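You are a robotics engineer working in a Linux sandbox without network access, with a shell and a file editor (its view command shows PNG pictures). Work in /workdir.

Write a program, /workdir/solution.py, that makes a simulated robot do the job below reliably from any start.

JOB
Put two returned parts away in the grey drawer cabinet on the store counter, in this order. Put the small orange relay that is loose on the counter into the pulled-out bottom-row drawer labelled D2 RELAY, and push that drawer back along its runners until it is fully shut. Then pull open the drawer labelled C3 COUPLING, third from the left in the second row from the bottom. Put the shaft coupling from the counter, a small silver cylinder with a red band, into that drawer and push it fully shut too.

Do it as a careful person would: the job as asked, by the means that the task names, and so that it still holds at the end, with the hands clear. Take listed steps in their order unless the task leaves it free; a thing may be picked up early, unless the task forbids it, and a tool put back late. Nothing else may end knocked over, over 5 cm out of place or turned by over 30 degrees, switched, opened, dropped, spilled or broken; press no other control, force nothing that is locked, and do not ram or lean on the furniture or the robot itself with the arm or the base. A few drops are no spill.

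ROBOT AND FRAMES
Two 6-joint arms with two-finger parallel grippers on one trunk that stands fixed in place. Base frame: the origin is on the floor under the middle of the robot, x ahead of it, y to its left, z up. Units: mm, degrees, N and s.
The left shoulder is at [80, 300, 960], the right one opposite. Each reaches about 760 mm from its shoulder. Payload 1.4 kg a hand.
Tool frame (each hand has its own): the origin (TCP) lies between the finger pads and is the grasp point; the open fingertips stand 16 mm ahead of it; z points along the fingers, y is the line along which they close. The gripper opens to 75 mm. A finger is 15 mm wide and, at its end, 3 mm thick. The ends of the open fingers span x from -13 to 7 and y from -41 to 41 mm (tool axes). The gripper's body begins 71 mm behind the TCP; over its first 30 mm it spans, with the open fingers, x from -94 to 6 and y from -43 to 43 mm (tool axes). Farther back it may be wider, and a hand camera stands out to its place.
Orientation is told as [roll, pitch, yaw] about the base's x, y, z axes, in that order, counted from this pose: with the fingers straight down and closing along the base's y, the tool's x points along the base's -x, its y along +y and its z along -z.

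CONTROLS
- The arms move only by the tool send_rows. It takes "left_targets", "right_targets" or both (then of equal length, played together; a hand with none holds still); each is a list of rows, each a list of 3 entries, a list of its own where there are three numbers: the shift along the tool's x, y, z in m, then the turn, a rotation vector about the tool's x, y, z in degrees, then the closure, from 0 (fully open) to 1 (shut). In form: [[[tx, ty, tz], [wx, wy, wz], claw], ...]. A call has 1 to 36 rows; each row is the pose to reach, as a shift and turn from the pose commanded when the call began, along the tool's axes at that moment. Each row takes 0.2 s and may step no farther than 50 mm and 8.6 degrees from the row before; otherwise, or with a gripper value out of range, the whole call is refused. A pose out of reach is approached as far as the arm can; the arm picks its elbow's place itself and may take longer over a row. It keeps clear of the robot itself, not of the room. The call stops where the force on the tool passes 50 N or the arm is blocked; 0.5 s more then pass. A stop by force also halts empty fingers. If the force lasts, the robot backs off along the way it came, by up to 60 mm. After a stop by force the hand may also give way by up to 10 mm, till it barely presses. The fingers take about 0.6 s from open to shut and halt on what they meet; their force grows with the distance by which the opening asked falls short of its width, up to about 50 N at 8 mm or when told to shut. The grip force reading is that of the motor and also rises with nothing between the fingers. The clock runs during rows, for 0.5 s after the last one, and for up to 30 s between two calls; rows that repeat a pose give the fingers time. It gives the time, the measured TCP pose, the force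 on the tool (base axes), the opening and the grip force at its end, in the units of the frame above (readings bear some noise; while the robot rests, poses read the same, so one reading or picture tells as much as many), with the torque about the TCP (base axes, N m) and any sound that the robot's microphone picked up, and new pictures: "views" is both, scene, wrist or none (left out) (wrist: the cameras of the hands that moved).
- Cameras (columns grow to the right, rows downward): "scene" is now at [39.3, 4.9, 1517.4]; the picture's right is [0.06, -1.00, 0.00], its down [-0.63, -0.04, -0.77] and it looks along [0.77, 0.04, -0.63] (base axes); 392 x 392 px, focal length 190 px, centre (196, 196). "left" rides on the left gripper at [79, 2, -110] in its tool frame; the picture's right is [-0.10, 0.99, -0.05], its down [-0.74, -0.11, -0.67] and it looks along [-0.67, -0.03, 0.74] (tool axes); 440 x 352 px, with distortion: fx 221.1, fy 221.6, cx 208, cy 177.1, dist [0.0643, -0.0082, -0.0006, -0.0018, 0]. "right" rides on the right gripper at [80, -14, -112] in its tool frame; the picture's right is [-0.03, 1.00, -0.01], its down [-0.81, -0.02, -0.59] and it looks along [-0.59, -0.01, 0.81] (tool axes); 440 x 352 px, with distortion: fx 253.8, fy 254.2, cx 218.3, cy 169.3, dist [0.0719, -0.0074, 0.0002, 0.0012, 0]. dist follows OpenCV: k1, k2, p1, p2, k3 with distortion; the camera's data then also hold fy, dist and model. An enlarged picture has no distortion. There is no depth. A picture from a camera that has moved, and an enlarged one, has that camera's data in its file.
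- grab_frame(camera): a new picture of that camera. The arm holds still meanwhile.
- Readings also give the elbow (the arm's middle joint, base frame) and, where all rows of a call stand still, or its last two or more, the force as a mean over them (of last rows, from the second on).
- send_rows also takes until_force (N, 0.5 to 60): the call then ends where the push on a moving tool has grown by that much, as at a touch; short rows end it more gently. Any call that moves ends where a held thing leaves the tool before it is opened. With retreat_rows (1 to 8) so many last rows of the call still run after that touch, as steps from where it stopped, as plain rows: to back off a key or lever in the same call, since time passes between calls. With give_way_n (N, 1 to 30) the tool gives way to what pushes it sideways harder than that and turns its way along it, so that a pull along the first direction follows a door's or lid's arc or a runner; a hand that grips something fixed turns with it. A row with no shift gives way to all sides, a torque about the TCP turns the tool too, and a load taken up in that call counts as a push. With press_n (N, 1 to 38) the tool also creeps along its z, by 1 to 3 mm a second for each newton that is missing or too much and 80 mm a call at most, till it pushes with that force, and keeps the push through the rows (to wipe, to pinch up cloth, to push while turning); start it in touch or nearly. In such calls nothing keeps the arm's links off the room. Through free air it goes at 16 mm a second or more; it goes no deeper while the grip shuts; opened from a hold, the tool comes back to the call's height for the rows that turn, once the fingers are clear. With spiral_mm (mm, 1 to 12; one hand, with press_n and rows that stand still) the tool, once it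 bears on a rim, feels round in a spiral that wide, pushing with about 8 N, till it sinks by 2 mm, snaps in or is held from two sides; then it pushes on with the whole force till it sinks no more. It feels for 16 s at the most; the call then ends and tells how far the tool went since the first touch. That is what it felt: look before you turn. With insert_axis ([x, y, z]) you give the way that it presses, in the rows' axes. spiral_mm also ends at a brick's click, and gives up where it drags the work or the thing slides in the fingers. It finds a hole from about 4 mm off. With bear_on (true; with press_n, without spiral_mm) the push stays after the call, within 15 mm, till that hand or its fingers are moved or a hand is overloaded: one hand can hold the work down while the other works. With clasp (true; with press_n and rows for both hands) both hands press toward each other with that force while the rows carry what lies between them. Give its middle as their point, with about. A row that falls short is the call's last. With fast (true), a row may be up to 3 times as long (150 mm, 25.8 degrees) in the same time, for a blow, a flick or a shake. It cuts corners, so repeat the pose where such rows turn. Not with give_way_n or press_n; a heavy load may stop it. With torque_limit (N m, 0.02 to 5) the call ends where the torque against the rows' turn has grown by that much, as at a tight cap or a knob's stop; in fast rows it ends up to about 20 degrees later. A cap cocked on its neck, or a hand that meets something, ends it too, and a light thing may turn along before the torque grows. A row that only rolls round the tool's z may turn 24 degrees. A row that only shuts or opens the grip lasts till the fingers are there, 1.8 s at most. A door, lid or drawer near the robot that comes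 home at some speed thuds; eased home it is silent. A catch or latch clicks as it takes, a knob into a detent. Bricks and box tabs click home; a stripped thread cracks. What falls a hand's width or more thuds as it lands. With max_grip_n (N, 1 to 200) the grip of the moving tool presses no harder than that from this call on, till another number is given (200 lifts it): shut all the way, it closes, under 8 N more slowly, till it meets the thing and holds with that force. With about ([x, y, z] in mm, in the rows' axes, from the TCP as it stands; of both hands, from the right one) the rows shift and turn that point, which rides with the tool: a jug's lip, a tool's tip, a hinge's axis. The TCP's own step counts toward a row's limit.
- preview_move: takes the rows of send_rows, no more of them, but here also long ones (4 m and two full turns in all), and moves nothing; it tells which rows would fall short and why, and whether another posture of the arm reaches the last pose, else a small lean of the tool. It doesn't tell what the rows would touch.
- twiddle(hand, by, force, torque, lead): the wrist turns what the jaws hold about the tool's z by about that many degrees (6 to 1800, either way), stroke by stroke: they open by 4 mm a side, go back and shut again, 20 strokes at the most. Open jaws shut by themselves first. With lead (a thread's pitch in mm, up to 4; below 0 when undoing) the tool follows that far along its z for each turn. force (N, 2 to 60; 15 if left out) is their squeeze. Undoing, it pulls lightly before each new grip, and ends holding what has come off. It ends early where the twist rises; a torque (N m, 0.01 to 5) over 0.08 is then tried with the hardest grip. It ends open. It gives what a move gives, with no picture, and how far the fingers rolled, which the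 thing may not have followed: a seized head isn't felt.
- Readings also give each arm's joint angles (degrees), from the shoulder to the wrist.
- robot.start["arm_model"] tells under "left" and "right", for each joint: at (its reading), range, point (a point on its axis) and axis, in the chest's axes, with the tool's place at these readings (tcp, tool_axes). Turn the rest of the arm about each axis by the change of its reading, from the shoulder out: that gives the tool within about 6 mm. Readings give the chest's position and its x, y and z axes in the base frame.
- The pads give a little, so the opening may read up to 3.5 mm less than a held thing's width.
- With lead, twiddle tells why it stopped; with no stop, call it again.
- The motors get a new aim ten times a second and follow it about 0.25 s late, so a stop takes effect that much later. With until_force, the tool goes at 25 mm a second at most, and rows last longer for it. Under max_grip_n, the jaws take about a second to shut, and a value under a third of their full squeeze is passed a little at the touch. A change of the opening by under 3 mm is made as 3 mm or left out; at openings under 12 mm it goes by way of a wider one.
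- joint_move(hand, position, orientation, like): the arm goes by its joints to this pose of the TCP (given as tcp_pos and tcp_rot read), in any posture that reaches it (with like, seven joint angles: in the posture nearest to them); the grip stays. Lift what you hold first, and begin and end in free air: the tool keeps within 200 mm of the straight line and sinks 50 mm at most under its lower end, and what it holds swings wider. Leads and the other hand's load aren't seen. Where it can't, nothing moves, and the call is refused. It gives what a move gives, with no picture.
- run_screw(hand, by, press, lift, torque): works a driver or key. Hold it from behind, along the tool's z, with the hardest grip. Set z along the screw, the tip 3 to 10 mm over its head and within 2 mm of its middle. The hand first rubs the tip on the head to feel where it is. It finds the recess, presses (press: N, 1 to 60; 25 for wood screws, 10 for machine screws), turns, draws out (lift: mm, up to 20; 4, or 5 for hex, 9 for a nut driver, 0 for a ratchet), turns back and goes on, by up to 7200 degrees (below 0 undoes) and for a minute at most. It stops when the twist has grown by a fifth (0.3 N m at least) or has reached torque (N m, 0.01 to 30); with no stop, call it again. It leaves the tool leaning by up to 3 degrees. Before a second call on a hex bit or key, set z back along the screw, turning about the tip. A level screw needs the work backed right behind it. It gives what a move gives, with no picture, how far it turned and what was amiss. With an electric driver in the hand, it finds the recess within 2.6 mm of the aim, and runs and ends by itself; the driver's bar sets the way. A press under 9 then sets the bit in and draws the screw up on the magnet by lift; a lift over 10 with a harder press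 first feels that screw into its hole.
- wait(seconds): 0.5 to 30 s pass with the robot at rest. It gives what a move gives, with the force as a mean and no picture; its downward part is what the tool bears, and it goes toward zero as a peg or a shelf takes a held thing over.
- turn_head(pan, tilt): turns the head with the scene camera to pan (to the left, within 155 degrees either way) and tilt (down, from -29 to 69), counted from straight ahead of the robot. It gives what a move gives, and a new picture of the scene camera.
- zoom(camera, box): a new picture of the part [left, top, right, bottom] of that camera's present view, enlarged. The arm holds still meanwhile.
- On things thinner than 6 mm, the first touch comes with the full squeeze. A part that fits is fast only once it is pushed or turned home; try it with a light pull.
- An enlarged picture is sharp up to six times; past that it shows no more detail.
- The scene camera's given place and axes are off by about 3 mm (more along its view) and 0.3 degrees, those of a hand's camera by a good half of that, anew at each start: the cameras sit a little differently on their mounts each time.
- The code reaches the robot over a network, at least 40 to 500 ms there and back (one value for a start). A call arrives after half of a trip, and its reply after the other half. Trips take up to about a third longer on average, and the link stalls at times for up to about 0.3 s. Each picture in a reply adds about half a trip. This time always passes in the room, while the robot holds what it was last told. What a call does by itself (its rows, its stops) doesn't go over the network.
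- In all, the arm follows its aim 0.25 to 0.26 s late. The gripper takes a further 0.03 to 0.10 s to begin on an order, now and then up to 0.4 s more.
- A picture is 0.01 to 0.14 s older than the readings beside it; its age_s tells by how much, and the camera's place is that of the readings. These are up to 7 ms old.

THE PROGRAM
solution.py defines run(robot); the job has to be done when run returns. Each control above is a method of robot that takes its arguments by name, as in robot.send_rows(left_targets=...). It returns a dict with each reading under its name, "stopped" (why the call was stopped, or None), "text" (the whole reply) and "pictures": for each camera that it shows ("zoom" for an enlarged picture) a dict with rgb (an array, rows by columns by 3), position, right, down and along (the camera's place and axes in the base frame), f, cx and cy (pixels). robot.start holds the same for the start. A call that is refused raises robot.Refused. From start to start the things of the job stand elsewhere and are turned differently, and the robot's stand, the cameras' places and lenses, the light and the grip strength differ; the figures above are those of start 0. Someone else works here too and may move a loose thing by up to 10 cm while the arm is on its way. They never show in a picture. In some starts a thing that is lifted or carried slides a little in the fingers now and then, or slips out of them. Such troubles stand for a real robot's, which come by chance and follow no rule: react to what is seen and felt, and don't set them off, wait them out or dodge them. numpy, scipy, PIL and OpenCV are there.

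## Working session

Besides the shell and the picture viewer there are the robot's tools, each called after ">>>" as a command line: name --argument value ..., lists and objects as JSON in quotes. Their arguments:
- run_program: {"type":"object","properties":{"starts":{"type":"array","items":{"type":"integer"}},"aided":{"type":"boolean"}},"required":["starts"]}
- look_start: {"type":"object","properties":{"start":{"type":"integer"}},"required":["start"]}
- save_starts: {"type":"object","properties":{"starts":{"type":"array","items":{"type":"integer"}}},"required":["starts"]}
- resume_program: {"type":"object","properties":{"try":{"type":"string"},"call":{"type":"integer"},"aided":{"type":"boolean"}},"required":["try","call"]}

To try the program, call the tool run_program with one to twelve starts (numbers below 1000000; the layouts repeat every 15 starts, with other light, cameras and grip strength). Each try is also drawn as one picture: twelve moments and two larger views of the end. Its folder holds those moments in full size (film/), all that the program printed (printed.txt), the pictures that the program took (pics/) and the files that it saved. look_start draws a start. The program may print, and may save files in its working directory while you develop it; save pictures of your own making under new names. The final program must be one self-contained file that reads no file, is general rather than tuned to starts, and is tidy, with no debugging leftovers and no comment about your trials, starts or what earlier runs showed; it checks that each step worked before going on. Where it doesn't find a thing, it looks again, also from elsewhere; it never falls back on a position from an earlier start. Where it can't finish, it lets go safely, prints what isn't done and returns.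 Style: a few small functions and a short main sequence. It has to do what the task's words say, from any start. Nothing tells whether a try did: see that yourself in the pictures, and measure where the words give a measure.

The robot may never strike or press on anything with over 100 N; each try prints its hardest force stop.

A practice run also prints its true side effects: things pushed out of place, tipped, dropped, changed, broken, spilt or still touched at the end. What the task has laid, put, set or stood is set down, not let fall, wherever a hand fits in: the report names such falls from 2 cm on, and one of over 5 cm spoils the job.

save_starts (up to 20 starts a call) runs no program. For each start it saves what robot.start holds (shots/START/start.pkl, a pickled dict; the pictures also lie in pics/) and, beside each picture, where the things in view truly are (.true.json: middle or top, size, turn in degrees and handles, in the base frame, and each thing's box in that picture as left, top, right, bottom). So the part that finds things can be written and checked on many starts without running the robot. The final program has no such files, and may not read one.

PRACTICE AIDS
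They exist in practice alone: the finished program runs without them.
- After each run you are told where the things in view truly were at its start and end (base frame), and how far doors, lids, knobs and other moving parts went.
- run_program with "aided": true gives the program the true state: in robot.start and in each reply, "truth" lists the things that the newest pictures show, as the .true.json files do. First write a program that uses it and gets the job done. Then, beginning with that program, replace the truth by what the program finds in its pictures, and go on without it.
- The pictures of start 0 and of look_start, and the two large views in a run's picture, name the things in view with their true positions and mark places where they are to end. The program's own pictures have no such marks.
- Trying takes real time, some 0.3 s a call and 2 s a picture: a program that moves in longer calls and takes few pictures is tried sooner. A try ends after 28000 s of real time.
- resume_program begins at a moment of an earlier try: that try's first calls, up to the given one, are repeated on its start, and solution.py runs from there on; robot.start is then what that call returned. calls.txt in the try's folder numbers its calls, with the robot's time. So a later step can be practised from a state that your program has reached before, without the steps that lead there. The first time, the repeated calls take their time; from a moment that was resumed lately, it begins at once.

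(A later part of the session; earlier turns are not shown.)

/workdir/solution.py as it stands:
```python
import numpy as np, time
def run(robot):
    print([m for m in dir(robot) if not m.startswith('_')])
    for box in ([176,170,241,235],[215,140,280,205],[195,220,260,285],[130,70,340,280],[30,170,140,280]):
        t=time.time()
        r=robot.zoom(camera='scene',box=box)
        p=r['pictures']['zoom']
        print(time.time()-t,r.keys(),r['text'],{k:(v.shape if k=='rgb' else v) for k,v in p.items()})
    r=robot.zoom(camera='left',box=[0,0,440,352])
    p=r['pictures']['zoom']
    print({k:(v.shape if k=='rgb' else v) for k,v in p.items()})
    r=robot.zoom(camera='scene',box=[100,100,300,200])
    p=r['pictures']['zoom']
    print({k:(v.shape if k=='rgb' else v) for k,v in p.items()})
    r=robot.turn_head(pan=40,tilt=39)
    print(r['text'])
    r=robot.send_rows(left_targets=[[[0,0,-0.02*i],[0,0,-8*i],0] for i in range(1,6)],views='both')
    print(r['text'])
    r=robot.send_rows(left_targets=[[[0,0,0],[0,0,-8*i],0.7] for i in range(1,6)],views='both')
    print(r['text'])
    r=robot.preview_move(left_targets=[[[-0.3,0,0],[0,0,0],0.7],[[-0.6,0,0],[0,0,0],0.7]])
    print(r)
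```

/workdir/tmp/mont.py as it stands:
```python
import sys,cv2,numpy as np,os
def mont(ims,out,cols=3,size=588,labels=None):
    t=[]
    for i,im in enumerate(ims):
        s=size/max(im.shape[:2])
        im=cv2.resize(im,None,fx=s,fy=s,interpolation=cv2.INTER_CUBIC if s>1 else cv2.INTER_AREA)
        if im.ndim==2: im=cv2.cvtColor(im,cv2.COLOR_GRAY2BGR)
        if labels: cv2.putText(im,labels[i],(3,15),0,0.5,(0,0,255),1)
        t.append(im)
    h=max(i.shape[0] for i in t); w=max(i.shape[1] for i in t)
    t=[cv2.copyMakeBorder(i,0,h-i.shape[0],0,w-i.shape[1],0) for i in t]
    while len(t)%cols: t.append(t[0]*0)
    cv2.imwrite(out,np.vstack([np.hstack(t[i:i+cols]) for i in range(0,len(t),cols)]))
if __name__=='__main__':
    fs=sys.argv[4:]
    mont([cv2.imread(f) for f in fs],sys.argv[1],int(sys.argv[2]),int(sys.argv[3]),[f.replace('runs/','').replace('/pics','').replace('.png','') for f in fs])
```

View /workdir/tmp/a.png

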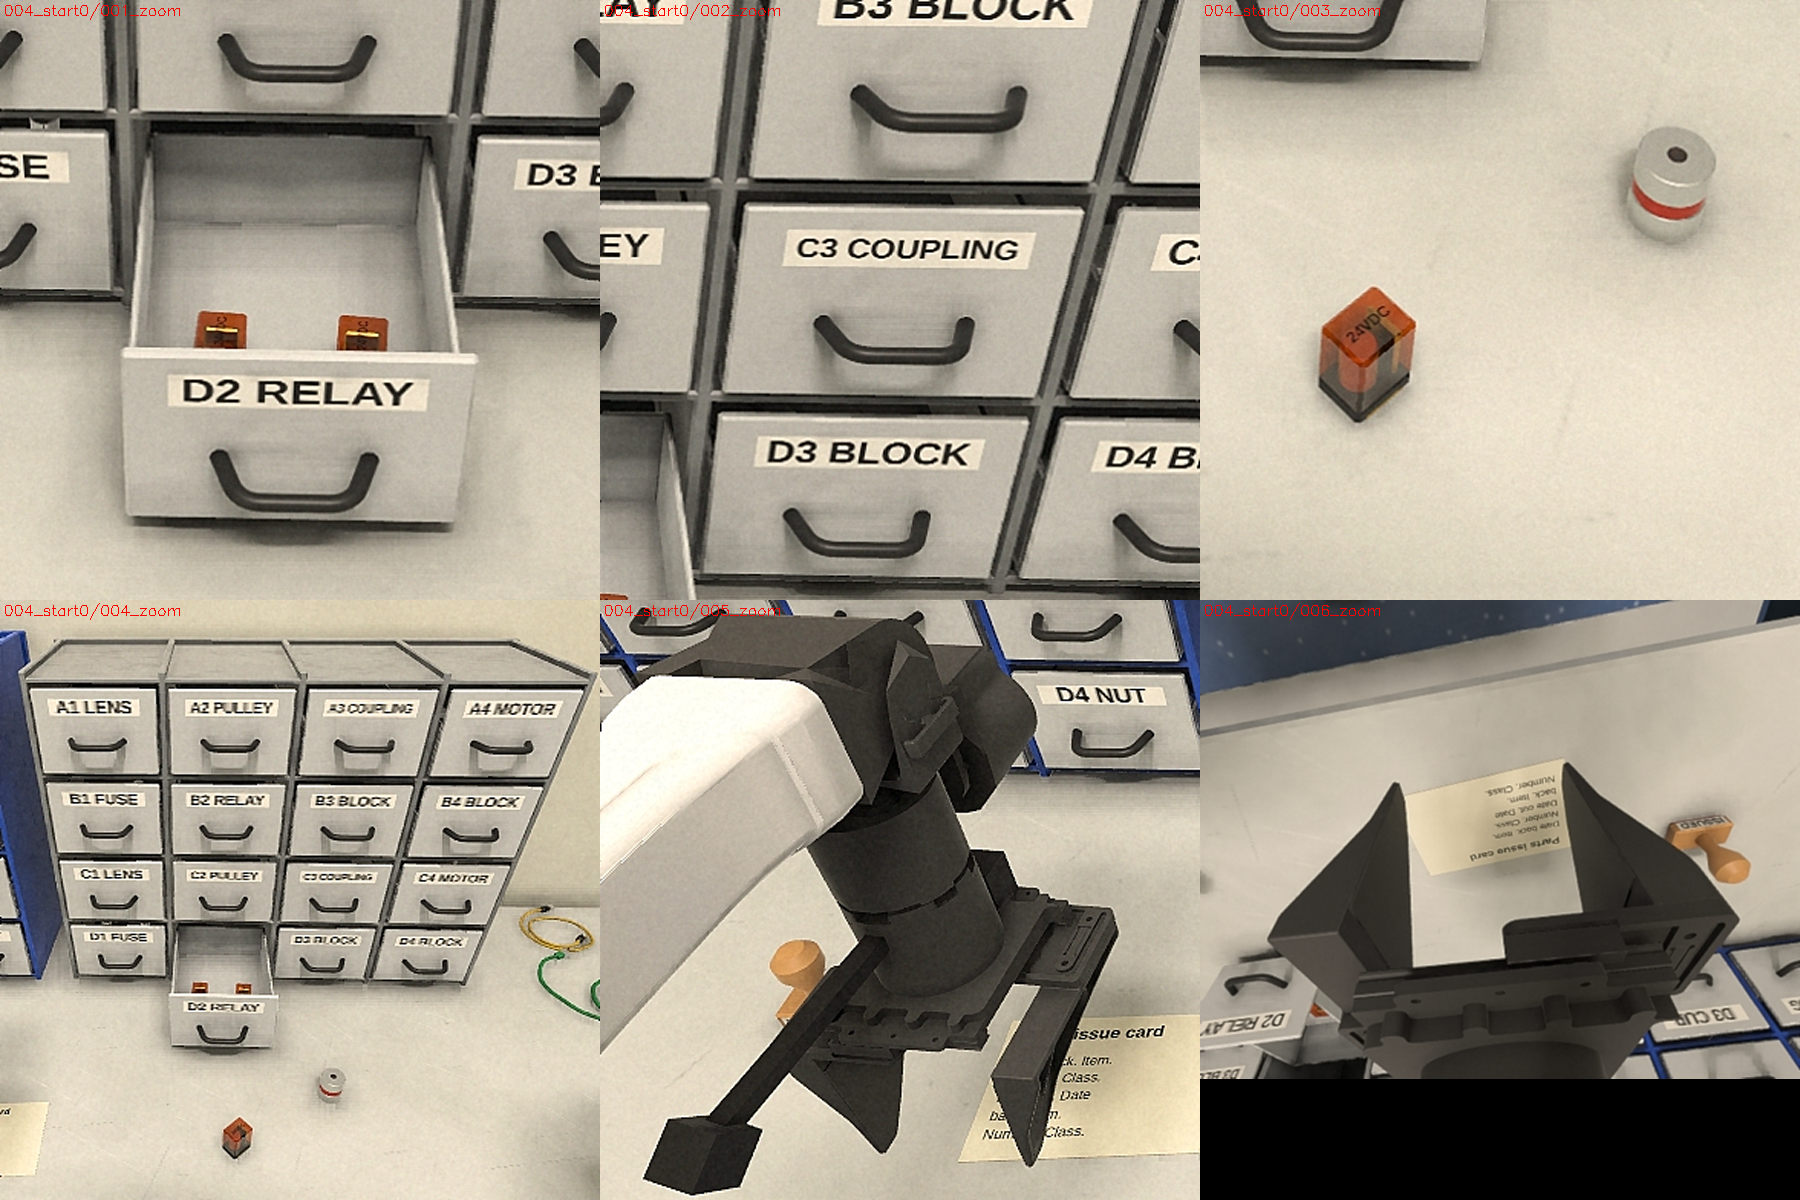

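```bash
cd /workdir && mkdir -p dev && cat > dev/kin.py <<'E'
import numpy as np
from scipy.spatial.transform import Rotation as Rot

JOINTS = [0, 1, 3, 4, 5, 6]
DOWN = np.diag([-1.0, 1.0, -1.0])


def frame(R, p):
    T = np.eye(4)
    T[:3, :3], T[:3, 3] = R, p
    return T


def rot(axis, deg):
    x, y, z = axis
    K = np.array([[0, -z, y], [z, 0, -x], [-y, x, 0]])
    a = np.radians(deg)
    return np.eye(3) + np.sin(a) * K + (1 - np.cos(a)) * K @ K


def tool_axes(heading, lean, roll=0.0, spin=0.0):
    """Fingers leaning forward from straight down, toward the heading, rolled about themselves."""
    return rot((0, 0, 1), heading) @ rot((0, 1, 0), -lean) @ rot((0, 0, 1), roll) @ DOWN


class Kin:
    def __init__(self, start, hand):
        m = start['arm_model'][hand]
        chest = np.array(start['chest position'])
        self.q0 = np.array(m['at'])[JOINTS]
        self.lo, self.hi = np.array(m['range'])[JOINTS].T
        self.points = np.array(m['point'])[JOINTS] + chest
        self.axes = np.array(m['axis'])[JOINTS]
        self.axes /= np.linalg.norm(self.axes, axis=1)[:, None]
        self.T0 = frame(Rot.from_matrix(np.array(m['tool_axes']).T).as_matrix(), m['tcp'] + chest)

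    def chain(self, q):
        T, pts, axs = np.eye(4), [], []
        for p, a, d in zip(self.points, self.axes, q - self.q0):
            pts.append(T[:3, :3] @ p + T[:3, 3])
            axs.append(T[:3, :3] @ a)
            R = rot(a, d)
            T = T @ frame(R, p - R @ p)
        return T @ self.T0, np.array(pts), np.array(axs)

    def fk(self, q):
        return self.chain(q)[0]

    def ik(self, goal, q=None, margin=2.0):
        if q is None:
            d = goal[:3, 3] - self.points[0]
            q = np.array([np.degrees(np.arctan2(d[1], d[0])) * self.axes[0][2], 20, 90, 30, 90, 0.0])
        q = np.array(q, float)
        for _ in range(40):
            T, pts, axs = self.chain(q)
            e = np.r_[goal[:3, 3] - T[:3, 3], 200 * Rot.from_matrix(goal[:3, :3] @ T[:3, :3].T).as_rotvec()]
            if np.linalg.norm(e) < 0.2:
                return q
            J = np.vstack([np.cross(axs, T[:3, 3] - pts).T, 200 * axs.T])
            dq = np.degrees(np.linalg.solve(J.T @ J + 20 * np.eye(6), J.T @ e))
            q = np.clip(q + dq * min(1, 25 / np.abs(dq).max()), self.lo + margin, self.hi - margin)
        return None


def read_pose(r, hand):
    R = Rot.from_euler('xyz', r[hand + '_tcp_rot'], degrees=True).as_matrix() @ DOWN
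    return frame(R, r[hand + '_tcp_pos'])
E
cat > dev/truth.py <<'E'
import json,pickle,numpy as np
def load(s):
    T={}
    for c in ['scene','left','right']:
        for t in json.load(open(f'/workdir/shots/{s%15}/pics/000_{c}.true.json'))['things']: T[t['name']]=t
    d=pickle.load(open(f'/workdir/shots/{s%15}/start.pkl','rb'))
    D=T['electrics cabinet drawer d-two'];C=T['electrics cabinet drawer c-three']
    v=np.array(D['centre'])-D['handles'][0]+np.array(C['centre'])-C['handles'][0]
    yaw=np.degrees(np.arctan2(v[1],v[0]))*.4+.6*np.degrees(np.arctan2(-D['axis'][1],-D['axis'][0]))
    return d,dict(T=T,D=D,C=C,yaw=yaw,relay=T['timer relay'],coup=T['shaft coupling'],z0=T['timer relay']['foot_top_z'][0],travel=D['shut_open'][1])
E
cat > tmp/reach.py <<'E'
import sys; sys.path.insert(0,'dev')
from kin import *; from truth import load
for s in range(15):
    d,t=load(s)
    yaw=t['yaw']; a=rot((0,0,1),yaw)[:,0]; b=rot((0,0,1),yaw)[:,1]
    hD=np.array(t['D']['handles'][0]);hC=np.array(t['C']['handles'][0])
    print('==',s,'yaw %.0f'%yaw,'pw %.1f ph %.1f travel %.0f'%((hD-hC)@b,hC[2]-hD[2],t['travel']),'rel',[np.round(rot((0,0,1),-yaw)@(np.array(t[k]['centre'])-hD-a*t['D']['now']))[:2] for k in ('relay','coup')])
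    for h in ['left','right']:
        K=Kin(d,h)
        def leans(p,hd=yaw):
            L=[l for l in range(0,95,5) if K.ik(frame(tool_axes(hd,l),p)) is not None]
            return f'{L[0]}-{L[-1]}' if L else '-'
        def rad(p): v=np.array(p)-K.points[0]; return np.degrees(np.arctan2(v[1],v[0]))
        up=np.array([0,0,1.])
        print('  ',h[0],'relay',leans(t['relay']['centre'],rad(t['relay']['centre'])),'coup',leans(t['coup']['centre'],rad(t['coup']['centre'])),'| D2 over',leans(hD+a*70+up*85),'in',leans(hD+a*70-up*10),'hOpen',leans(hD-a*40),'hShut',leans(hD+a*(t['D']['now']+10)),'ang %.0f'%(rad(hD+a*70)-yaw),'| C3 shut',leans(hC+a*10),'open',leans(hC-a*(t['travel']+40)),'over',leans(hC+a*(70-t['travel'])+up*85),'in',leans(hC+a*(70-t['travel'])-up*10),'ang %.0f'%(rad(hC)-yaw))
E
python3 tmp/reach.py
```

```text
== 0 yaw 2 pw 165.7 ph 114.0 travel 156 rel [array([-281.,  -16.]), array([-196., -147.])]
   l relay 15-90 coup 45-90 | D2 over 65-90 in 55-90 hOpen 35-90 hShut 75-90 ang -31 | C3 shut - open 85-90 over - in - ang -38
   r relay 5-90 coup 10-90 | D2 over 60-90 in 50-90 hOpen 30-90 hShut 75-90 ang 26 | C3 shut 70-90 open 30-90 over 65-90 in 50-90 ang 9
== 1 yaw -2 pw 138.3 ph 109.0 travel 141 rel [array([-142., -113.]), array([-215., -146.])]
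   l relay 40-90 coup 35-90 | D2 over 50-90 in 45-90 hOpen 20-90 hShut 65-90 ang -28 | C3 shut - open 60-90 over - in 80-90 ang -35
   r relay 10-80 coup 0-75 | D2 over 45-90 in 40-90 hOpen 15-90 hShut 60-90 ang 29 | C3 shut 50-90 open 15-90 over 45-90 in 35-90 ang 15
== 2 yaw -4 pw 137.0 ph 108.0 travel 137 rel [array([-202.,  -22.]), array([-189., -130.])]
   l relay 15-85 coup 30-90 | D2 over 50-90 in 40-90 hOpen 20-90 hShut 60-90 ang -27 | C3 shut - open 55-90 over 85-90 in 75-90 ang -34
   r relay 0-80 coup 0-75 | D2 over 45-90 in 35-90 hOpen 10-90 hShut 55-90 ang 31 | C3 shut 45-90 open 10-90 over 40-90 in 30-90 ang 16
== 3 yaw -2 pw 133.5 ph 107.0 travel 146 rel [array([-277.,  -50.]), array([-247., -142.])]
   l relay 50-90 coup - | D2 over - in - hOpen 80-90 hShut - ang -31 | C3 shut - open - over - in - ang -36
   r relay 5-80 coup 5-80 | D2 over 60-90 in 55-90 hOpen 30-90 hShut - ang 15 | C3 shut 85-90 open 30-90 over 65-90 in 55-90 ang 3
== 4 yaw 2 pw 165.0 ph 116.0 travel 144 rel [array([-346.,  -73.]), array([-329., -133.])]
   l relay 25-90 coup 35-90 | D2 over 80-90 in 70-90 hOpen 50-90 hShut - ang -30 | C3 shut - open - over - in - ang -37
   r relay 0-80 coup 0-80 | D2 over 70-90 in 60-90 hOpen 35-90 hShut 90-90 ang 21 | C3 shut 80-90 open 40-90 over 70-90 in 60-90 ang 6
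== 5 yaw -43 pw 166.4 ph 111.0 travel 164 rel [array([-320.,  -67.]), array([-350., -136.])]
   l relay 65-90 coup 65-90 | D2 over - in - hOpen - hShut - ang -11 | C3 shut - open - over - in - ang -19
   r relay 0-80 coup 0-70 | D2 over 45-90 in 35-90 hOpen 15-90 hShut 55-90 ang 28 | C3 shut 55-90 open 20-90 over 50-90 in 35-90 ang 9
== 6 yaw -85 pw 150.6 ph 125.0 travel 167 rel [array([-258.,  -20.]), array([-186., -183.])]
   l relay - coup - | D2 over - in - hOpen - hShut - ang 3 | C3 shut - open - over - in - ang -5
   r relay 0-75 coup 0-90 | D2 over 30-90 in 15-90 hOpen 5-90 hShut 40-90 ang 14 | C3 shut 55-90 open 25-90 over 50-90 in 35-90 ang -4
== 7 yaw -1 pw 149.8 ph 119.0 travel 147 rel [array([-353.,  -55.]), array([-319., -164.])]
   l relay 0-80 coup 10-85 | D2 over 50-90 in 40-90 hOpen 20-90 hShut 60-90 ang -17 | C3 shut - open 50-90 over 85-90 in 70-90 ang -26
   r relay 5-85 coup 0-80 | D2 over 90-90 in 80-90 hOpen 55-90 hShut - ang 36 | C3 shut 80-90 open 40-90 over 75-90 in 60-90 ang 23
== 8 yaw -4 pw 138.2 ph 111.0 travel 141 rel [array([-190.,  -80.]), array([-264., -159.])]
   l relay 25-90 coup 25-90 | D2 over 50-90 in 40-90 hOpen 15-90 hShut 60-90 ang -29 | C3 shut - open 60-90 over 90-90 in 80-90 ang -35
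   r relay 0-75 coup 0-70 | D2 over 40-90 in 30-90 hOpen 10-90 hShut 50-90 ang 31 | C3 shut 45-90 open 10-90 over 40-90 in 25-90 ang 16
== 9 yaw -4 pw 140.2 ph 99.0 travel 138 rel [array([-320., -104.]), array([-259., -124.])]
   l relay 10-85 coup 20-90 | D2 over 50-90 in 40-90 hOpen 15-90 hShut 55-90 ang -33 | C3 shut - open 60-90 over 90-90 in 80-90 ang -39
   r relay 0-50 coup 0-60 | D2 over 30-90 in 20-90 hOpen 0-85 hShut 35-90 ang 28 | C3 shut 30-90 open 0-90 over 25-90 in 15-90 ang 13
== 10 yaw 38 pw 150.0 ph 110.0 travel 140 rel [array([-176.,  -16.]), array([-136., -110.])]
   l relay 0-65 coup 0-75 | D2 over 5-90 in 0-80 hOpen 0-80 hShut 15-85 ang -32 | C3 shut 50-90 open 15-90 over 45-90 in 30-90 ang -41
   r relay 50-90 coup 55-90 | D2 over - in - hOpen 55-90 hShut - ang 17 | C3 shut - open 50-90 over 90-90 in 80-90 ang 5
== 11 yaw 7 pw 148.5 ph 118.0 travel 148 rel [array([-270.,  -40.]), array([-185., -157.])]
   l relay 5-90 coup 35-90 | D2 over 55-90 in 45-90 hOpen 20-90 hShut 65-90 ang -20 | C3 shut - open 60-90 over 90-90 in 75-90 ang -29
   r relay 30-90 coup 30-90 | D2 over - in - hOpen 60-90 hShut - ang 31 | C3 shut - open 55-90 over 85-90 in 75-90 ang 18
== 12 yaw -6 pw 149.0 ph 101.0 travel 149 rel [array([-250.,  -38.]), array([-120., -128.])]
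   l relay 0-80 coup 40-90 | D2 over 45-90 in 35-90 hOpen 10-90 hShut 55-90 ang -27 | C3 shut - open 50-90 over 80-90 in 70-90 ang -35
   r relay 0-70 coup 0-80 | D2 over 35-90 in 30-90 hOpen 5-90 hShut 45-90 ang 33 | C3 shut 35-90 open 0-90 over 30-90 in 15-90 ang 17
== 13 yaw -5 pw 139.1 ph 102.0 travel 151 rel [array([-288.,  -30.]), array([-243., -152.])]
   l relay 0-80 coup 30-90 | D2 over 50-90 in 45-90 hOpen 20-90 hShut 65-90 ang -25 | C3 shut - open 55-90 over 85-90 in 75-90 ang -32
   r relay 0-75 coup 0-75 | D2 over 50-90 in 45-90 hOpen 20-90 hShut 60-90 ang 31 | C3 shut 50-90 open 10-90 over 45-90 in 30-90 ang 17
== 14 yaw -1 pw 136.6 ph 109.0 travel 140 rel [array([-259.,  -94.]), array([-308., -131.])]
   l relay 10-80 coup 10-85 | D2 over 40-90 in 35-90 hOpen 10-90 hShut 50-90 ang -32 | C3 shut - open 55-90 over 80-90 in 70-90 ang -39
   r relay 0-70 coup 0-55 | D2 over 35-90 in 25-90 hOpen 0-85 hShut 45-90 ang 30 | C3 shut 40-90 open 5-90 over 35-90 in 20-90 ang 15
```

```bash
cd /workdir && cat > dev/arm0.py <<'E'

import pickle
LOG=[]
class Arm(Kin):
    def __init__(self, robot, hand):
        super().__init__(robot.start, hand)
        self.robot, self.hand, self.claw = robot, hand, 0.0
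        self.take(robot.start)

    def take(self, r):
        self.r = r
        self.T = read_pose(r, self.hand)
        self.q = np.array(r[self.hand + '_joint angles'])[JOINTS]
        self.force = np.array(r[self.hand + '_wrist_force'])
        self.width = r[self.hand + '_grip_width']
        return r

    def send(self, poses, **kw):
        rows = []
        for P in poses:
            D = np.linalg.inv(self.T) @ P
            rows.append([(D[:3, 3] / 1000).tolist(), Rot.from_matrix(D[:3, :3]).as_rotvec(degrees=True).tolist(), self.claw])
        r = self.take(self.robot.send_rows(**{self.hand + '_targets': rows}, **kw))
        D = np.linalg.inv(poses[-1]) @ self.T
        F = self.fk(self.q)
        print(self.hand, len(rows), 't', r['t'], 'err', np.round(self.T[:3,3]-poses[-1][:3,3],1), np.round(Rot.from_matrix(D[:3,:3]).as_rotvec(degrees=True),1), 'fk', np.round(F[:3,3]-self.T[:3,3],1), 'F', self.force, 'q', self.q, r['stopped'], [ (k,v) for k,v in r.items() if 'reach' in k or 'sound' in k])
        return r

    def swing(self, goal, **kw):
        q1 = self.ik(goal)
        assert q1 is not None
        off = self.T @ np.linalg.inv(self.fk(self.q))
        for n in range(2, 37):
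            P = [self.fk(self.q + (q1 - self.q) * i / n) for i in range(n + 1)]
            P[0] = self.T
            if all(np.linalg.norm(a[:3,3]-b[:3,3]) < 35 and Rot.from_matrix(a[:3,:3].T@b[:3,:3]).magnitude() < np.radians(7) for a, b in zip(P, P[1:])):
                break
        return self.send(P[1:], **kw)

    def line(self, goal, step=20, **kw):
        D = np.linalg.inv(self.T) @ goal
        w = Rot.from_matrix(D[:3,:3]).as_rotvec()
        n = int(max(np.linalg.norm(D[:3,3]) / step, np.degrees(np.linalg.norm(w)) / 7)) + 1
        return self.send([self.T @ frame(Rot.from_rotvec(w*i/n).as_matrix(), D[:3,3]*i/n) for i in range(1, n+1)], **kw)

def project(p, X):
    d = np.asarray(X) - p['position']
    return np.stack([p['cx'] + p['f'] * (d @ p['right']) / (d @ p['along']), p['cy'] + p['f'] * (d @ p['down']) / (d @ p['along'])], -1)

def zoom_at(robot, scene, X, half):
    u, v = project(scene, X)
    u = np.clip(u, half, 392-half); v = np.clip(v, half, 392-half)
    return robot.zoom(camera='scene', box=[int(u-half), int(v-half), int(u-half)+2*half, int(v-half)+2*half])['pictures']['zoom']

def things(r):
    return {t['name']: t for t in r['truth']}
E
cat > dev/ex1.py <<'E'

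def run(robot):
    T = things(robot.start)
    D = T['electrics cabinet drawer d-two']; C = T['electrics cabinet drawer c-three']
    a = -np.array(D['axis']); a /= np.linalg.norm(a); yaw = np.degrees(np.arctan2(a[1], a[0])); up = np.array([0,0,1.]); b = np.cross(up, a)
    hD = np.array(D['handles'][0]); hC = np.array(C['handles'][0])
    scene = robot.start['pictures']['scene']
    R = Arm(robot, 'right')
    def shot(tag, half=45):
        p = robot.grab_frame(camera='right')['pictures']['right']
        z = zoom_at(robot, scene, R.T[:3,3] - 40*R.T[:3,2], half)
        LOG.append(dict(tag=tag, T=R.T, q=R.q, hand=p, zoom=z, w=R.width))
    R.swing(frame(tool_axes(0, 30), [330,-300,1010]))
    R.swing(frame(tool_axes(yaw+70, 60), hD - 10*a - 150*b + 70*up)); shot('side')
    R.swing(frame(tool_axes(yaw+85, 70), hD + 10*a - 130*b + 70*up)); shot('side2')
    for roll in (0, 90, -90):
        R.swing(frame(tool_axes(yaw, 85, roll), hC - 190*a + 40*up)); shot('front%d'%roll)
    R.swing(frame(tool_axes(yaw, 85, 0), hC - 190*a + 40*up))
    R.swing(frame(tool_axes(yaw, 85, 90), hC - 150*a + 10*up)); shot('pre')
    R.claw = 0.5
    R.line(frame(tool_axes(yaw, 85, 90), hC - 40*a)); shot('pre2')
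    R.line(frame(tool_axes(yaw, 85, 90), hC - 40*a))
    R.line(frame(tool_axes(yaw, 85, 90), hC), step=10); shot('at')
    R.claw = 1
    R.send([R.T]); shot('shut')
    print(R.r['text'])
    for i in range(4):
        R.line(frame(R.T[:3,:3], R.T[:3,3] - 33*a), step=6)
        print(things(R.r)['electrics cabinet drawer c-three'], R.width)
    shot('open')
    print(R.r['truth'])
    R.claw = 0.5
    R.send([R.T])
    R.line(frame(R.T[:3,:3], R.T[:3,3] - 50*a))
    R.swing(frame(tool_axes(yaw+10, 40), hC - 130*a + 150*up)); shot('top')
    R.swing(frame(tool_axes(yaw, 40), [330,-300,1110]))
    zoom_at(robot, scene, hC - 50*a, 35)
    pickle.dump(LOG, open('log.pkl','wb'))
E
cat dev/kin.py dev/arm0.py dev/ex1.py > solution.py
```

```text
(no output)
```

>>> run_program --starts '[9]' --aided true

```text
start 9: the program ran to its end; ended at 48 s after 43 calls; force stops 0; side effects: none; picture: runs/005_start9/film.png
truly, at the start (base frame, mm): timer relay middle [290.0, -159.0, 820.0], turned 72.0 degrees; electrics cabinet drawer d-two middle [579.0, -75.0, 842.0], slid to 129.5 (shut 0.0, open 138.0); electrics cabinet drawer c-three middle [699.0, -225.0, 941.0], slid to 0.0 (shut 0.0, open 138.0); shaft coupling middle [349.0, -184.0, 819.0], turned -13.0 degrees; pre-inked stamp middle [365.0, 399.0, 836.0], turned -94.0 degrees; issue card middle [385.0, 208.0, 803.0], turned -90.0 degrees; electrics cabinet drawer d-four middle [689.0, -366.0, 842.0], slid to 0.0 (shut 0.0, open 138.0); electrics cabinet drawer c-four middle [689.0, -366.0, 941.0], slid to 0.0 (shut 0.0, open 138.0); electrics cabinet drawer d-three middle [699.0, -225.0, 842.0], slid to 0.0 (shut 0.0, open 138.0); fittings cabinet drawer d-four middle [728.0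, 255.0, 844.0], slid to 0.0 (shut 0.0, open 142.0); electrics cabinet drawer b-four middle [689.0, -366.0, 1040.0], slid to 0.0 (shut 0.0, open 138.0); fittings cabinet drawer c-four middle [728.0, 255.0, 948.0], slid to 0.0 (shut 0.0, open 142.0); electrics cabinet drawer b-three middle [699.0, -225.0, 1040.0], slid to 0.0 (shut 0.0, open 138.0); fittings cabinet drawer d-three middle [738.0, 397.0, 844.0], slid to 0.0 (shut 0.0, open 142.0); fittings cabinet drawer c-three middle [738.0, 397.0, 948.0], slid to 0.0 (shut 0.0, open 142.0); fittings cabinet drawer b-four middle [728.0, 255.0, 1052.0], slid to 0.0 (shut 0.0, open 142.0)
truly, at the end (base frame, mm): timer relay middle [290.0, -159.0, 820.0], turned 72.0 degrees; electrics cabinet drawer d-two middle [579.0, -75.0, 842.0], slid to 129.5 (shut 0.0, open 138.0); electrics cabinet drawer c-three middle [616.0, -219.0, 941.0], slid to 82.7 (shut 0.0, open 138.0); shaft coupling middle [349.0, -184.0, 819.0], turned -13.0 degrees; pre-inked stamp middle [365.0, 399.0, 836.0], turned -94.0 degrees; issue card middle [385.0, 208.0, 803.0], turned -90.0 degrees; fittings cabinet drawer d-four middle [728.0, 255.0, 844.0], slid to 0.0 (shut 0.0, open 142.0); fittings cabinet drawer c-four middle [728.0, 255.0, 948.0], slid to 0.0 (shut 0.0, open 142.0); shaft coupling middle [613.0, -248.0, 936.0], turned 1.0 degrees; fittings cabinet drawer d-three middle [738.0, 397.0, 844.0], slid to 0.0 (shut 0.0, open 142.0); fittings cabinet drawer c-three middle [738.0, 397.0, 948.0], slid to 0.0 (shut 0.0, open 142.0); shaft coupling middle [617.0, -190.0, 936.0], turned 2.0 degrees; electrics cabinet drawer a-four middle [689.0, -366.0, 1139.0], slid to 0.0 (shut 0.0, open 138.0); fittings cabinet drawer b-four middle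 [728.0, 255.0, 1052.0], slid to 0.0 (shut 0.0, open 142.0); electrics cabinet drawer b-four middle [689.0, -366.0, 1040.0], slid to 0.0 (shut 0.0, open 138.0); electrics cabinet drawer a-three middle [699.0, -225.0, 1139.0], slid to 0.0 (shut 0.0, open 138.0)
truly, parts that move: electrics cabinet drawer d-two slides from 0 (shut) to 138 (open) mm: 129.5 at the start, 129.5 to 129.5 on the way, 129.5 at the end; electrics cabinet drawer c-three slides from 0 (shut) to 138 (open) mm: 0 at the start, 0 to 125.2 on the way, 82.7 at the end; electrics cabinet drawer d-four slides from 0 (shut) to 138 (open) mm: 0 at the start, 0 to 0 on the way, 0 at the end; electrics cabinet drawer c-four slides from 0 (shut) to 138 (open) mm: 0 at the start, 0 to 0 on the way, 0 at the end; electrics cabinet drawer d-three slides from 0 (shut) to 138 (open) mm: 0 at the start, 0 to 0 on the way, 0 at the end; fittings cabinet drawer d-four slides from 0 (shut) to 142 (open) mm: 0 at the start, 0 to 0 on the way, 0 at the end; electrics cabinet drawer b-four slides from 0 (shut) to 138 (open) mm: 0 at the start, 0 to 0 on the way, 0 at the end; fittings cabinet drawer c-four slides from 0 (shut) to 142 (open) mm: 0 at the start, 0 to 0 on the way, 0 at the end
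_top_z': [802.0, 836.0]}, {'name': 'electrics cabinet drawer c-three floor', 'top': [576.0, -216.0, 919.0], 'size': [117.0, 111.0], 'yaw': -94.0}, {'name': 'pre-inked stamp', 'centre': [365.0, 399.0, 836.0], 'size': [51.0, 26.0, 66.0], 'yaw': -94.0, 'tilt': 0, 'foot_top_z': [802.0, 869.0]}, {'name': 'shaft coupling', 'centre': [574.0, -246.0, 936.0], 'size': [31.0, 31.0, 34.0], 'yaw': 1.0, 'tilt': 0, 'foot_top_z': [919.0, 952.0]}, {'name': 'shaft coupling', 'centre': [577.0, -187.0, 936.0], 'size': [31.0, 31.0, 34.0], 'yaw': 2.0, 'tilt': 0, 'foot_top_z': [919.0, 952.0]}, {'name': 'issue card', 'centre': [385.0, 208.0, 803.0], 'size': [142.0, 95.0, 1.0], 'yaw': -90.0, 'tilt': 0, 'foot_top_z': [802.0, 803.0]}, {'name': 'plug-in relay', 'centre': [578.0, -104.0, 838.0], 'size': [26.0, 21.0, 36.0], 'yaw': -9.0, 'tilt': 0, 'foot_top_z': [820.0, 856.0]}, {'name': 'plug-in relay', 'centre': [583.0, -46.0, 838.0], 'size': [26.0, 21.0, 36.0], 'yaw': -8.0, 'tilt': 0, 'foot_top_z': [820.0, 856.0]}, {'name': 'electrics cabinet drawer b-three', 'centre': [699.0, -225.0, 1040.0], 'handles': [[607.0, -218.0, 1051.0]], 'moves': 'slides', 'axis': [-1.0, 0.07, 0.0], 'now': 0.0, 'shut_open': [0.0, 138.0]}, {'name': 'electrics cabinet drawer d-three', 'centre': [699.0, -225.0, 842.0], 'handles': [[607.0, -218.0, 853.0]], 'moves': 'slides', 'axis': [-1.0, 0.07, 0.0], 'now': 0.0, 'shut_open': [0.0, 138.0]}, {'name': 'electrics cabinet drawer c-four', 'centre': [689.0, -366.0, 941.0], 'handles': [[597.0, -359.0, 952.0]], 'moves': 'slides', 'axis': [-1.0, 0.07, 0.0], 'now': 0.0, 'shut_open': [0.0, 138.0]}, {'name': 'electrics cabinet drawer c-two', 'centre': [709.0, -84.0, 941.0], 'handles': [[617.0, -77.0, 952.0]], 'moves': 'slides', 'axis': [-1.0, 0.07, 0.0], 'now': 0.0, 'shut_open': [0.0, 138.0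]}, {'name': 'grey terminal block', 'centre': [738.0, -196.0, 1023.0], 'size': [44.0, 37.0, 11.0], 'yaw': -7.0, 'tilt': 0, 'foot_top_z': [1018.0, 1029.0]}]
right 1 t 41.0 err [-1.6  0.   0.4] [0.5 0.4 1.3] fk [-0.1 -0.6  0.1] F [ 1.   0.2 -1.5] q [ 29.9  24.1 147.6 -74.4 123.4 -87.3] None []
right 3 t 42.1 err [-0.3 -1.3 -0.5] [-0.   0.3  0.1] fk [-0.  -0.3  0.3] F [ 4.7  1.1 -4.3] q [ 36.1  19.5 157.1 -78.7 129.8 -86. ] None []
right 17 t 46.1 err [-0.5 -0.7 -2.5] [ 0.   0.  -0.3] fk [0. 0. 0.] F [4.3 2.6 1.6] q [13.6 11.4 70.7 58.2 94.9  5.5] None []
right 6 t 48.1 err [ 1.7 -0.   7.2] [-0.3 -1.1  1.1] fk [ 0.  -0.3  0.1] F [2.9 1.6 4. ] q [  1.  -21.   96.2  63.8  93.    4.9] None []
```

```bash
cd /workdir && cut -c1-260 runs/005_start9/printed.txt | grep -v '^left' | head -60; ls runs/005_start9 runs/005_start9/pics | grep -v json | tr '\n' ' '; python3 tmp/mont.py tmp/a.png 4 480 $(ls runs/005_start9/pics/*_right.png | tail -n +2); python3 tmp/mont.py tmp/b.png 4 480 runs/005_start9/pics/*_zoom.png
```

```text
right 5 t 1.7 err [ 1.5 -0.1  1.5] [-0.1  0.  -0.2] fk [ 0.6 -0.1  0.3] F [ 2.7 -0.4  3.1] q [  0.  -17.8 114.7  53.1  90.   -0.2] None []
right 11 t 4.5 err [-3.6 -1.  -0.7] [0.4 0.3 0.4] fk [ 0.2 -0.3  0. ] F [-1.2  0.6  1.5] q [ -4.8  15.1 113.7  21.3  35.6 -54.5] None []
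right 3 t 5.9 err [0.  1.2 0.4] [ 0.1  0.2 -0.3] fk [ 0.1 -0.4 -0.3] F [-9.5  5.2 -0.1] q [ -5.3  31.6  93.2  44.9  20.5 -79.3] None []
right 22 t 11.1 err [ 4.2 -1.3 -2.1] [-0.4  0.4 -0.3] fk [ 0.3 -0.2  0.1] F [ 4.2 -0.2 -1.1] q [ 27.4 -13.9 156.7 -46.5 120.8   3. ] None []
right 13 t 14.4 err [-0.5  0.5  2.7] [ 0.7 -0.1  1.2] fk [-0.2 -0.2  0.2] F [ 0.2 -1.2  3.6] q [ 37.8   2.2 157.3 -63.8 131.5 -84.9] None []
right 26 t 20.4 err [-0.2  0.6 -0.2] [ 0.3 -0.1 -0.9] fk [0.4 0.1 0.8] F [ 2.3  2.  -1.7] q [ 18.6  -8.7 167.1 -62.8 112.5  91.3] None []
right 13 t 23.8 err [-2.2 -2.8 -6. ] [-0.   0.3  0.3] fk [0.3 0.6 0.4] F [ 2.2 -0.9 -3.7] q [ 28.1 -14.6 158.4 -47.6 121.8   3.6] None []
right 13 t 26.9 err [-0.3 -1.   3.8] [-0.2  0.3  0.1] fk [ 0.2 -0.2  0.4] F [-2.1 -1.5  2. ] q [ 32.1  15.5 151.5 -70.6 126.2 -86.1] None []
right 6 t 28.9 err [-0.9  3.3  5.7] [ 1.  -0.1  0.6] fk [0.3 0.6 0.5] F [-4.6 -0.9  2.1] q [ 22.7  31.6 128.3 -65.5 116.5 -87.5] None []
right 1 t 29.8 err [ 0.4  0.3 -0.9] [-0.1 -0.1 -0.2] fk [ 0.2 -0.1  0.4] F [ 0.4  1.2 -0.9] q [ 22.1  32.1 128.3 -64.8 115.9 -87.7] None []
right 4 t 31.2 err [-0.1 -0.6  1. ] [ 0.1 -0.2  0.1] fk [ 0.2 -0.1  0.7] F [-5.2 -1.6  2.7] q [ 19.5  36.6 118.7 -60.  113.2 -87.8] None []
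right 1 t 32.5 err [ -1.1   0.  -12.3] [-2.7 -0.  -1.4] fk [ 0.2 -0.3  0.7] F [-1.2 -0.5  0.6] q [ 19.5  36.9 118.7 -57.3 113.1 -88.1] None []
t: 32.5
right_tcp_pos: [605.8, -218.6, 940.7]
right_tcp_rot: [-82.4, 1.3, 86.4]
right_wrist_force: [-1.2, -0.5, 0.6]
right_mean force: [-1.8, 0.2, 0.64]
right_moment: [-0.2, -0.19, -0.44]
right_grip_width: 6.2
right_gripper_force: 51.2
right_joint angles: [19.5, 36.9, 0.0, 118.7, -57.3, 113.1, -88.1]
right_elbow: [228.0, -240.0, 1171.0]
right joints allow a turn about the tool's z of: [200.0, -30.0]
chest position: [0.3, -0.0, 960.3]
chest axes: [[1.0, 0.0, -0.0001], [0.0, 1.0, -0.0001], [0.0001, 0.0001, 1.0]]
head pan, tilt: [-18.7, 48.8]
right 6 t 34.5 err [ 5.4  1.5 -0.2] [ 1.  -0.6 -0.4] fk [0.1 0.3 0.7] F [4.4 1.7 0.4] q [ 21.3  34.3 125.9 -63.  114.3 -88.7] None []
{'name': 'electrics cabinet drawer c-three', 'centre': [672.0, -223.0, 941.0], 'handles': [[580.0, -216.0, 952.0]], 'moves': 'slides', 'axis': [-1.0, 0.07, 0.0], 'now': 27.3, 'shut_open': [0.0, 138.0]} 6.2
right 6 t 36.3 err [0.9 0.7 0.2] [-0.1 -0.1 -0.4] fk [-0.1 -0.1 -0.2] F [5.7 1.5 0.5] q [ 23.6  30.7 133.4 -66.6 116.6 -88.6] None []
{'name': 'electrics cabinet drawer c-three', 'centre': [640.0, -221.0, 941.0], 'handles': [[548.0, -214.0, 952.0]], 'moves': 'slides', 'axis': [-1.0, 0.07, 0.0], 'now': 59.2, 'shut_open': [0.0, 138.0]} 6.2
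right 6 t 38.0 err [-0.9  0.3  0.1] [ 0.1  0.  -0.2] fk [ 0.2 -0.1  0.6] F [ 5.   1.5 -0.2] q [ 26.4  27.1 140.8 -70.4 119.4 -88.5] None []
{'name': 'electrics cabinet drawer c-three', 'centre': [606.0, -218.0, 941.0], 'handles': [[514.0, -212.0, 952.0]], 'moves': 'slides', 'axis': [-1.0, 0.07, 0.0], 'now': 93.1, 'shut_open': [0.0, 138.0]} 6.2
right 6 t 39.8 err [1.1 0.4 0.2] [ 0.1  0.1 -0.3] fk [-0.1  0.2  0.5] F [ 3.2 -0.4 -0.3] q [ 29.7  24.  147.4 -73.7 122.7 -88.4] None []
{'name': 'electrics cabinet drawer c-three', 'centre': [574.0, -216.0, 941.0], 'handles': [[482.0, -210.0, 952.0]], 'moves': 'slides', 'axis': [-1.0, 0.07, 0.0], 'now': 125.1, 'shut_open': [0.0, 138.0]} 6.2
[{'name': 'timer relay', 'centre': [290.0, -159.0, 820.0], 'size': [26.0, 21.0, 36.0], 'yaw': 72.0, 'tilt': 0, 'foot_top_z': [802.0, 838.0]}, {'name': 'electrics cabinet drawer d-two', 'centre': [579.0, -75.0, 842.0], 'handles': [[487.0, -69.0, 853.0]], 'moves
right 1 t 41.0 err [-1.6  0.   0.4] [0.5 0.4 1.3] fk [-0.1 -0.6  0.1] F [ 1.   0.2 -1.5] q [ 29.9  24.1 147.6 -74.4 123.4 -87.3] None []
right 3 t 42.1 err [-0.3 -1.3 -0.5] [-0.   0.3  0.1] fk [-0.  -0.3  0.3] F [ 4.7  1.1 -4.3] q [ 36.1  19.5 157.1 -78.7 129.8 -86. ] None []
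right 17 t 46.1 err [-0.5 -0.7 -2.5] [ 0.   0.  -0.3] fk [0. 0. 0.] F [4.3 2.6 1.6] q [13.6 11.4 70.7 58.2 94.9  5.5] None []
right 6 t 48.1 err [ 1.7 -0.   7.2] [-0.3 -1.1  1.1] fk [ 0.  -0.3  0.1] F [2.9 1.6 4. ] q [  1.  -21.   96.2  63.8  93.    4.9] None []
runs/005_start9: calls.txt film film.png log.pkl pics printed.txt solution.py  runs/005_start9/pics: 000_left.png 000_right.png 000_scene.png 003_right.png 004_zoom.png 007_right.png 008_zoom.png 011_right.png 012_zoom.png 014_right.png 015_zoom.png 018_right.png 019_zoom.png 023_right.png 024_zoom.png 026_right.png 027_zoom.png 030_right.png 031_zoom.png 034_right.png 035_zoom.png 041_right.png 042_zoom.png 047_right.png 048_zoom.png 050_zoom.png 
```

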